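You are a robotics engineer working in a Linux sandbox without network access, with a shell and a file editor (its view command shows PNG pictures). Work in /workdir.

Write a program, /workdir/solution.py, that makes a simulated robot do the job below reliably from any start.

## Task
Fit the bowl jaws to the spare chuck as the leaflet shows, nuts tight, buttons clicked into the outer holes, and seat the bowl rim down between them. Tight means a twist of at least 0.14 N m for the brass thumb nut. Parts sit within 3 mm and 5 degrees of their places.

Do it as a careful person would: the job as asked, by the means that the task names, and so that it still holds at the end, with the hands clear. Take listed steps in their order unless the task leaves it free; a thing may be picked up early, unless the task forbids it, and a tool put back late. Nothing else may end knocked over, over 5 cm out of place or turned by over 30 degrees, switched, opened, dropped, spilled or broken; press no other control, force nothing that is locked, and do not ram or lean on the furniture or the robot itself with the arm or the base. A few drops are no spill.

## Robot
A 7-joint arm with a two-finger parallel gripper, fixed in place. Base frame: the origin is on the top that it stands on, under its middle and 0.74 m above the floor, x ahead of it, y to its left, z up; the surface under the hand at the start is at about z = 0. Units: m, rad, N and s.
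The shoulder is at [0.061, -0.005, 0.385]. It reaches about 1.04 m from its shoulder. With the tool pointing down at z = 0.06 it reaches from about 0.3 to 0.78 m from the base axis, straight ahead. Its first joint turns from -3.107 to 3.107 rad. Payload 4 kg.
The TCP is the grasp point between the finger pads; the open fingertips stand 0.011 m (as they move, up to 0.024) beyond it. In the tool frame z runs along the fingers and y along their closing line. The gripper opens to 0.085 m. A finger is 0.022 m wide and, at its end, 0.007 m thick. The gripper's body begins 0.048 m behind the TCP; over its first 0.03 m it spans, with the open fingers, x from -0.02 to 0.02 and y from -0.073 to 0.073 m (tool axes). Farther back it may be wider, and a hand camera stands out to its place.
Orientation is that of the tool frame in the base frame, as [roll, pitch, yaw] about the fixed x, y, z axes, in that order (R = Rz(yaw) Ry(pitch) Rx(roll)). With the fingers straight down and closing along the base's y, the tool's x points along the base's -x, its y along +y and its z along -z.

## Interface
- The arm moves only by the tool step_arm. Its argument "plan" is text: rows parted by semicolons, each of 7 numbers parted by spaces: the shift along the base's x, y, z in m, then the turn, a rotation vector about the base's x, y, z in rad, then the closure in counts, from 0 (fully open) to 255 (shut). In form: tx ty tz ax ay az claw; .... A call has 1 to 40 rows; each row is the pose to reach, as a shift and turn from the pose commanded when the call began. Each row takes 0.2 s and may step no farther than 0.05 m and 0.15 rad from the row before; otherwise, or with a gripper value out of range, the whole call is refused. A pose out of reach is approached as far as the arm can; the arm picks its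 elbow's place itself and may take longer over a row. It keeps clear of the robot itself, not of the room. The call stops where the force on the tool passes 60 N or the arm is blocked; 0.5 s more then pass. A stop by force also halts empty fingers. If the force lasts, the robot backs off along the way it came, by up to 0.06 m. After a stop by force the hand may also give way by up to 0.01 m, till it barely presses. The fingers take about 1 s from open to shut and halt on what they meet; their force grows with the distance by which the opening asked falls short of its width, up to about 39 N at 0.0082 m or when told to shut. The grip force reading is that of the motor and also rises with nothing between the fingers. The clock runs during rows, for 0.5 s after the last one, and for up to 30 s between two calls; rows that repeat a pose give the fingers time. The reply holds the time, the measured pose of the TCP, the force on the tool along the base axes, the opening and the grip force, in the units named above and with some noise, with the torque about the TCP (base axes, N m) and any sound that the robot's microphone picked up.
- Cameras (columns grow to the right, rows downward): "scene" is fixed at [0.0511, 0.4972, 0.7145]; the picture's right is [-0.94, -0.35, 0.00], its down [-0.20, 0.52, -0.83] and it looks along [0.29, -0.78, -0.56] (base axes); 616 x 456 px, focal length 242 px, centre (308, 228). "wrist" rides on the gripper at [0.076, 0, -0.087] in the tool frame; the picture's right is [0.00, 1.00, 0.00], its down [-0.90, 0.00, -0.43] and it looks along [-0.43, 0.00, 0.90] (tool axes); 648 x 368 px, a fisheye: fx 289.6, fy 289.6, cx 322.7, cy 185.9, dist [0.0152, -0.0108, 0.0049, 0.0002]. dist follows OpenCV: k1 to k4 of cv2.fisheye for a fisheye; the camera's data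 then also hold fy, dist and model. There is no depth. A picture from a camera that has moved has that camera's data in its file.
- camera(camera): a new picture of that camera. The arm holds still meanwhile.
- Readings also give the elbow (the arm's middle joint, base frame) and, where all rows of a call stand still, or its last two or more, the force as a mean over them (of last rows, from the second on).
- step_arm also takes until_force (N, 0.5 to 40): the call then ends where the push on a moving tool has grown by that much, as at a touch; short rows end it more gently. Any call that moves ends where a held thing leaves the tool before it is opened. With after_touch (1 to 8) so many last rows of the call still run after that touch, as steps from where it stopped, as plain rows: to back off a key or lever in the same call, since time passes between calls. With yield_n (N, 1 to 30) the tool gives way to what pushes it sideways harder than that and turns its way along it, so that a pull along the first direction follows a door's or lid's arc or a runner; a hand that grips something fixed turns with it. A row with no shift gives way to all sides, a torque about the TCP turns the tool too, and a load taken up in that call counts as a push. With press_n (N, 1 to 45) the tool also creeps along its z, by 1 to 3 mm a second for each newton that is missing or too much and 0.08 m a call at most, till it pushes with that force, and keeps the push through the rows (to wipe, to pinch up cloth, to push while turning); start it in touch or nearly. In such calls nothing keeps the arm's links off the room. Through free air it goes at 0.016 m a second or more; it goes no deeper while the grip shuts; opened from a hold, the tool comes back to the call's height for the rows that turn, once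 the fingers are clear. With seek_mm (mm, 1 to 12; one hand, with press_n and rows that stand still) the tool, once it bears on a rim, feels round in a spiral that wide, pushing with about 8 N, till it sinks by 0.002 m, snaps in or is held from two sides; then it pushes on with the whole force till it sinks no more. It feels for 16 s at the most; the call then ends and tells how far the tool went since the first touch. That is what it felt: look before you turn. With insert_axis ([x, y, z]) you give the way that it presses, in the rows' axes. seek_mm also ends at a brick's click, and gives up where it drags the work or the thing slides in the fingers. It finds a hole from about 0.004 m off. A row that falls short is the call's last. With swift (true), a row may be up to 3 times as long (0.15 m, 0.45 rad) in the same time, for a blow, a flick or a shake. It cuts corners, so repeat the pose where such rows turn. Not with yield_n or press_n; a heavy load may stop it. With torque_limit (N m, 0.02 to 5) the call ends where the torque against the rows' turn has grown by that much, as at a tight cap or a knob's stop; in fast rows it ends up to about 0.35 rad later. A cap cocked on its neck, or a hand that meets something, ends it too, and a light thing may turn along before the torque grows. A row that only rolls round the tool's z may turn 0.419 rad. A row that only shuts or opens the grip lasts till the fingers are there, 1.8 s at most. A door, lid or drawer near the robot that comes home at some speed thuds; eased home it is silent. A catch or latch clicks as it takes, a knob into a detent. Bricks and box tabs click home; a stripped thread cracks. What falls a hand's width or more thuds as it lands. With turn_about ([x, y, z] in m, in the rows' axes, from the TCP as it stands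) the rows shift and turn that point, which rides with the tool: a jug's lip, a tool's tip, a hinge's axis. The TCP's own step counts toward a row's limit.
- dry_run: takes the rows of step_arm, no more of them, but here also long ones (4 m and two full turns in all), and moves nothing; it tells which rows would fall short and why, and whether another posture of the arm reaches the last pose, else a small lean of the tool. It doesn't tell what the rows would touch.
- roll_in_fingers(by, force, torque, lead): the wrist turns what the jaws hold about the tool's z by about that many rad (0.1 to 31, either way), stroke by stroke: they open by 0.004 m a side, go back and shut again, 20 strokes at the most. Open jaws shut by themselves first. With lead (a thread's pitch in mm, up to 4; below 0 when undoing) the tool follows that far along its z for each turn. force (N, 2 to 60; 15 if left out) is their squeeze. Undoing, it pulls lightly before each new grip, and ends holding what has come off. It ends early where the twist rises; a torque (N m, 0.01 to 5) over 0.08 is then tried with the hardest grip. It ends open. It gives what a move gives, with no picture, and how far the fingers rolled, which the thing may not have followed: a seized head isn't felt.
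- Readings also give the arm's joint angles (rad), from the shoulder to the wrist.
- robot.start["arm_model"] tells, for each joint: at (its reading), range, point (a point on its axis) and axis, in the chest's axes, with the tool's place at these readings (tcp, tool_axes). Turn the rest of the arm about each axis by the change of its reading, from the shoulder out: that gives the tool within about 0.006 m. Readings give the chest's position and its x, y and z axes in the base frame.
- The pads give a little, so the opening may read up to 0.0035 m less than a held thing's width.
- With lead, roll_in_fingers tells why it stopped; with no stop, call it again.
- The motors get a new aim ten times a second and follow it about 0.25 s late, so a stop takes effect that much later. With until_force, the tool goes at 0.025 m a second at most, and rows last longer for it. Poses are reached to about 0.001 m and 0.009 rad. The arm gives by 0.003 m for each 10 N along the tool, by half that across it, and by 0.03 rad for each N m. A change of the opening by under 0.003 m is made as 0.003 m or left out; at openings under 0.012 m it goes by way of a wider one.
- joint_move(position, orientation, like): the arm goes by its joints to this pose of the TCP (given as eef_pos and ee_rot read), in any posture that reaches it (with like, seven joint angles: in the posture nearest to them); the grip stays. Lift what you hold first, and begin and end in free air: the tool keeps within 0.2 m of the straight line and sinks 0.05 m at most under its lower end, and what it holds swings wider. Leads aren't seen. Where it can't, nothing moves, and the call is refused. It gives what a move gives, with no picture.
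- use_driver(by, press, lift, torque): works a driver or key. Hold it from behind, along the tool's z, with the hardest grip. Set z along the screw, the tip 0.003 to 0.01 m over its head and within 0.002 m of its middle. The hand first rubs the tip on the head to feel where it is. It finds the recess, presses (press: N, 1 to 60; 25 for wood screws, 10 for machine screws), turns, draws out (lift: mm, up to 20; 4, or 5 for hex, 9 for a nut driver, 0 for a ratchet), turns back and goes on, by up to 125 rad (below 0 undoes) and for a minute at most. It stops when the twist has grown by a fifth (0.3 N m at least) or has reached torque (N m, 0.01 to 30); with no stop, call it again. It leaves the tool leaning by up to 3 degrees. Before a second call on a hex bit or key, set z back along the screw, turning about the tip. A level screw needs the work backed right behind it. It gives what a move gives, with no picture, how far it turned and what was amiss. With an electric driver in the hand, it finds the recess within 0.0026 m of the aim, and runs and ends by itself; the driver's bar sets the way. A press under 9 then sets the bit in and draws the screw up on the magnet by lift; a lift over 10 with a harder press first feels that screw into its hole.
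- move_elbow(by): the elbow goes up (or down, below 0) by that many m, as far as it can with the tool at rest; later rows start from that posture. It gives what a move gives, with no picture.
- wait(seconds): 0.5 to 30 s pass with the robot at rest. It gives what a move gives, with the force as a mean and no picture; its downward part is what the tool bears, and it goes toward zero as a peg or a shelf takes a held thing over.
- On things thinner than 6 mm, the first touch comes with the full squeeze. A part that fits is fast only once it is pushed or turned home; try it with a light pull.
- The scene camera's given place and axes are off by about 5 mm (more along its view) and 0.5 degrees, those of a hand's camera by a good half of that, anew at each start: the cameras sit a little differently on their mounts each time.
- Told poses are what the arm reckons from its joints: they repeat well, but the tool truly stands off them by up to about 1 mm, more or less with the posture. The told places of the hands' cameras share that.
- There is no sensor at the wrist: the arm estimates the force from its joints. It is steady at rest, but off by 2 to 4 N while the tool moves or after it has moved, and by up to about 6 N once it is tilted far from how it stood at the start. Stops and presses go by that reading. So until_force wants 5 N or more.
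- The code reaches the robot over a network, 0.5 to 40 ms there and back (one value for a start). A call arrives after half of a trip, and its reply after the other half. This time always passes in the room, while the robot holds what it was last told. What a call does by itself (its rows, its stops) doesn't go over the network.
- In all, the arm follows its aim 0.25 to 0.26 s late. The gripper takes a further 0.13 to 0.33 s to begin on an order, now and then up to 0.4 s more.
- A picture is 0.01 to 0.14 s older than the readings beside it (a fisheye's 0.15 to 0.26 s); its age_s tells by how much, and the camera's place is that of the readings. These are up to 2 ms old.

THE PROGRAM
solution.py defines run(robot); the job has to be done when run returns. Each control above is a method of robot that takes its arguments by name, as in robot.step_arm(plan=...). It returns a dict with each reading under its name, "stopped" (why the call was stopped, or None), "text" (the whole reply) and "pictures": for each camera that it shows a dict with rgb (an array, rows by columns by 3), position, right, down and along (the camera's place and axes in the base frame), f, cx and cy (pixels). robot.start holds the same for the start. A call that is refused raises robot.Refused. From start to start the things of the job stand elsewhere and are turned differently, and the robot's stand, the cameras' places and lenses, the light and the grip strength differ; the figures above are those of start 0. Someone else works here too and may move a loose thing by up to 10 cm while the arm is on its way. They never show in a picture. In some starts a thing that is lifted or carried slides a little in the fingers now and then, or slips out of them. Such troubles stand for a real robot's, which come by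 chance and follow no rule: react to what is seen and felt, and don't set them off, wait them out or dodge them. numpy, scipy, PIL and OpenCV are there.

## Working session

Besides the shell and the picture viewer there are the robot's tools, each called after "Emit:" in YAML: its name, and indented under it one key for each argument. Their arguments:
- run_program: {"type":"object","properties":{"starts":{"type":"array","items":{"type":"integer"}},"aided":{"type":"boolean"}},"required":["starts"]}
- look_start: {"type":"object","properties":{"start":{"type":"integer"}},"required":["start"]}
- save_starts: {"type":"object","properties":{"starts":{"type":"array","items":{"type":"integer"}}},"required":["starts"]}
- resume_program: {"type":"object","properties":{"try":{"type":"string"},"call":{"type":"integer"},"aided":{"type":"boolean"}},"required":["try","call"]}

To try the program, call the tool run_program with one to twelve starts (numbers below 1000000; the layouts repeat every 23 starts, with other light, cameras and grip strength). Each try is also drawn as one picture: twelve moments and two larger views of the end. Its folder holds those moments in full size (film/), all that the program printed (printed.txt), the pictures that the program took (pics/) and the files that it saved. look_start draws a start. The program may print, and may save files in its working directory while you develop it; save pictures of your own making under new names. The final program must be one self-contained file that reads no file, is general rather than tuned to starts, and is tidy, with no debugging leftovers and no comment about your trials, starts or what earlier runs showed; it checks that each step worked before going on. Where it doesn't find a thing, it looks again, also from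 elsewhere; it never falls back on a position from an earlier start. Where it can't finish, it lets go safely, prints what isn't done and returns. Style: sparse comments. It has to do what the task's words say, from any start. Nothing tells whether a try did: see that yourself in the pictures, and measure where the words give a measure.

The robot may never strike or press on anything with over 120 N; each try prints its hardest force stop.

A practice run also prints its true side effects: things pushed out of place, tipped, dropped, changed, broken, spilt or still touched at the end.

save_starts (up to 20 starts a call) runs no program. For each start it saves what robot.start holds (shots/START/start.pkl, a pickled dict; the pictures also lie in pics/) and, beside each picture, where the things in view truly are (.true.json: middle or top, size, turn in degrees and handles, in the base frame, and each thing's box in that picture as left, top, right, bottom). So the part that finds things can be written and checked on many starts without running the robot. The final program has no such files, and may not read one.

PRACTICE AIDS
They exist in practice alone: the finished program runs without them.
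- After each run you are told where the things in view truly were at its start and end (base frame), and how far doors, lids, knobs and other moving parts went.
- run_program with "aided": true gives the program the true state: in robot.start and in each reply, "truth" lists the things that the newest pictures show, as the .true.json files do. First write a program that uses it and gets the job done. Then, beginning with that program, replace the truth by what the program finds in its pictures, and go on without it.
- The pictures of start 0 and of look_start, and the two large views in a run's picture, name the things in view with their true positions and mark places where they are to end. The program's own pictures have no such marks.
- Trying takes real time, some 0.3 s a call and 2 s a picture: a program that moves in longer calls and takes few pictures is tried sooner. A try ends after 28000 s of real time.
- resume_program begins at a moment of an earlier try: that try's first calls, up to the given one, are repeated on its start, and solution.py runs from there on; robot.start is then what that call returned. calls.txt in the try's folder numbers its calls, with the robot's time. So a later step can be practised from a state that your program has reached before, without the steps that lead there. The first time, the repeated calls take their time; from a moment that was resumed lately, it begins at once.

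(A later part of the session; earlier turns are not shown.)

View /tmp/r207.png

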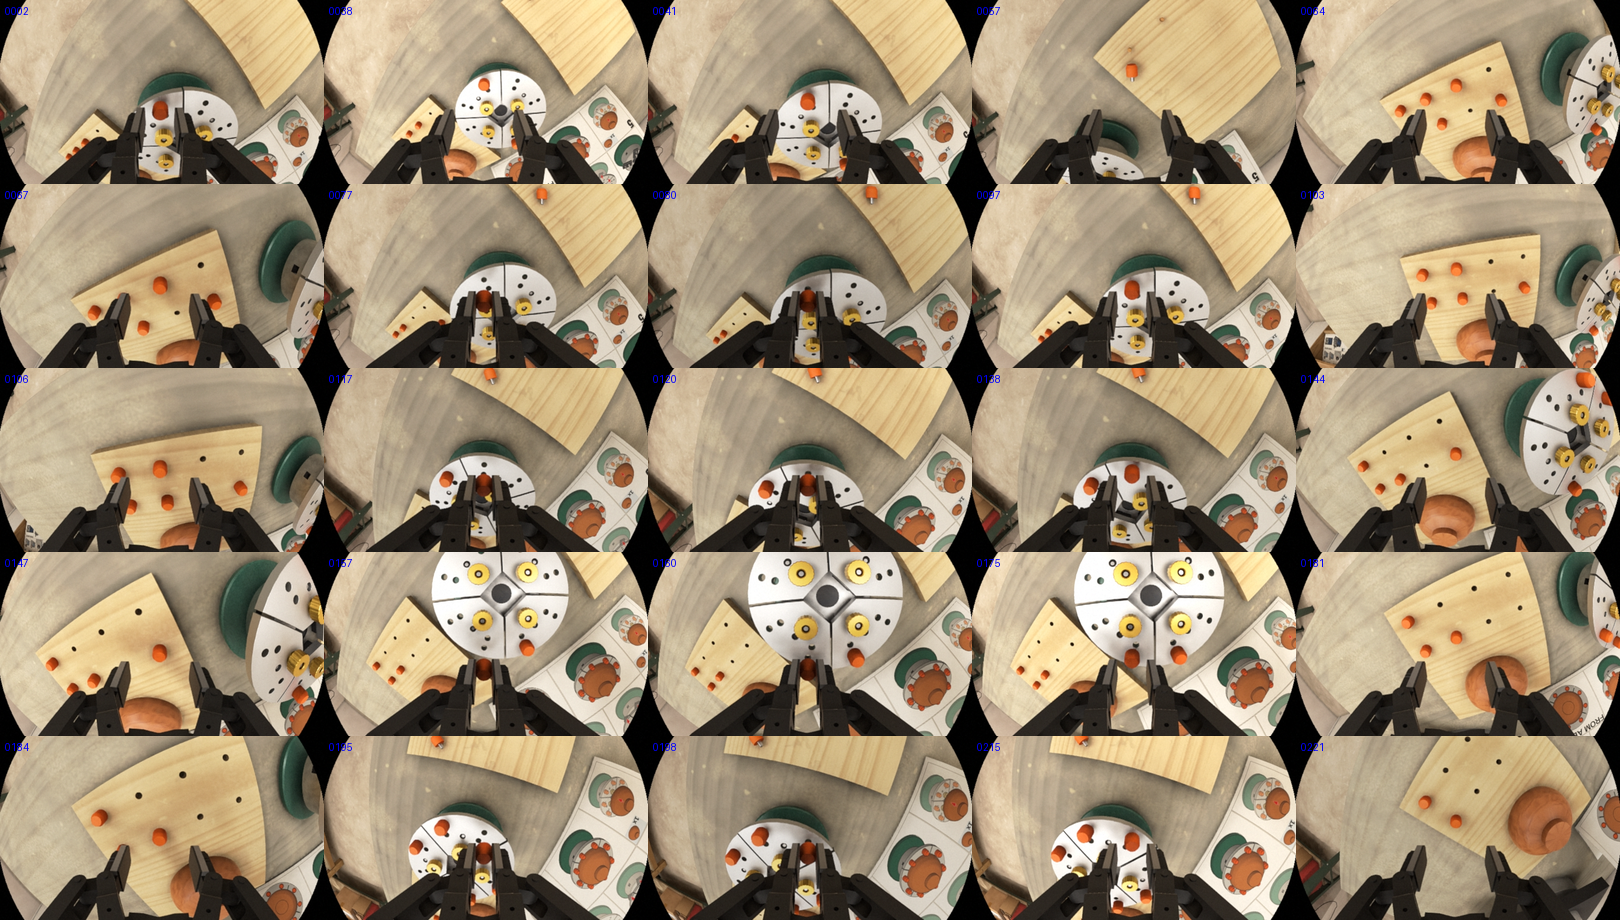

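```bash
cd /workdir; cp dev/final_045.py solution.py; for s in $(seq 196 207); do cmp solution.py runs/045_start$s/solution.py && echo -n "$s same; "; done; echo; python3 -m py_compile solution.py && echo compiles; grep -n -E "pickle|base64|open\(|note\(|truth|_Spy" solution.py || echo "no debugging leftovers or file access"; wc -l solution.py
```

```text
196 same; 197 same; 198 same; 199 same; 200 same; 201 same; 202 same; 203 same; 204 same; 205 same; 206 same; 207 same; 
compiles
no debugging leftovers or file access
1944 solution.py
```

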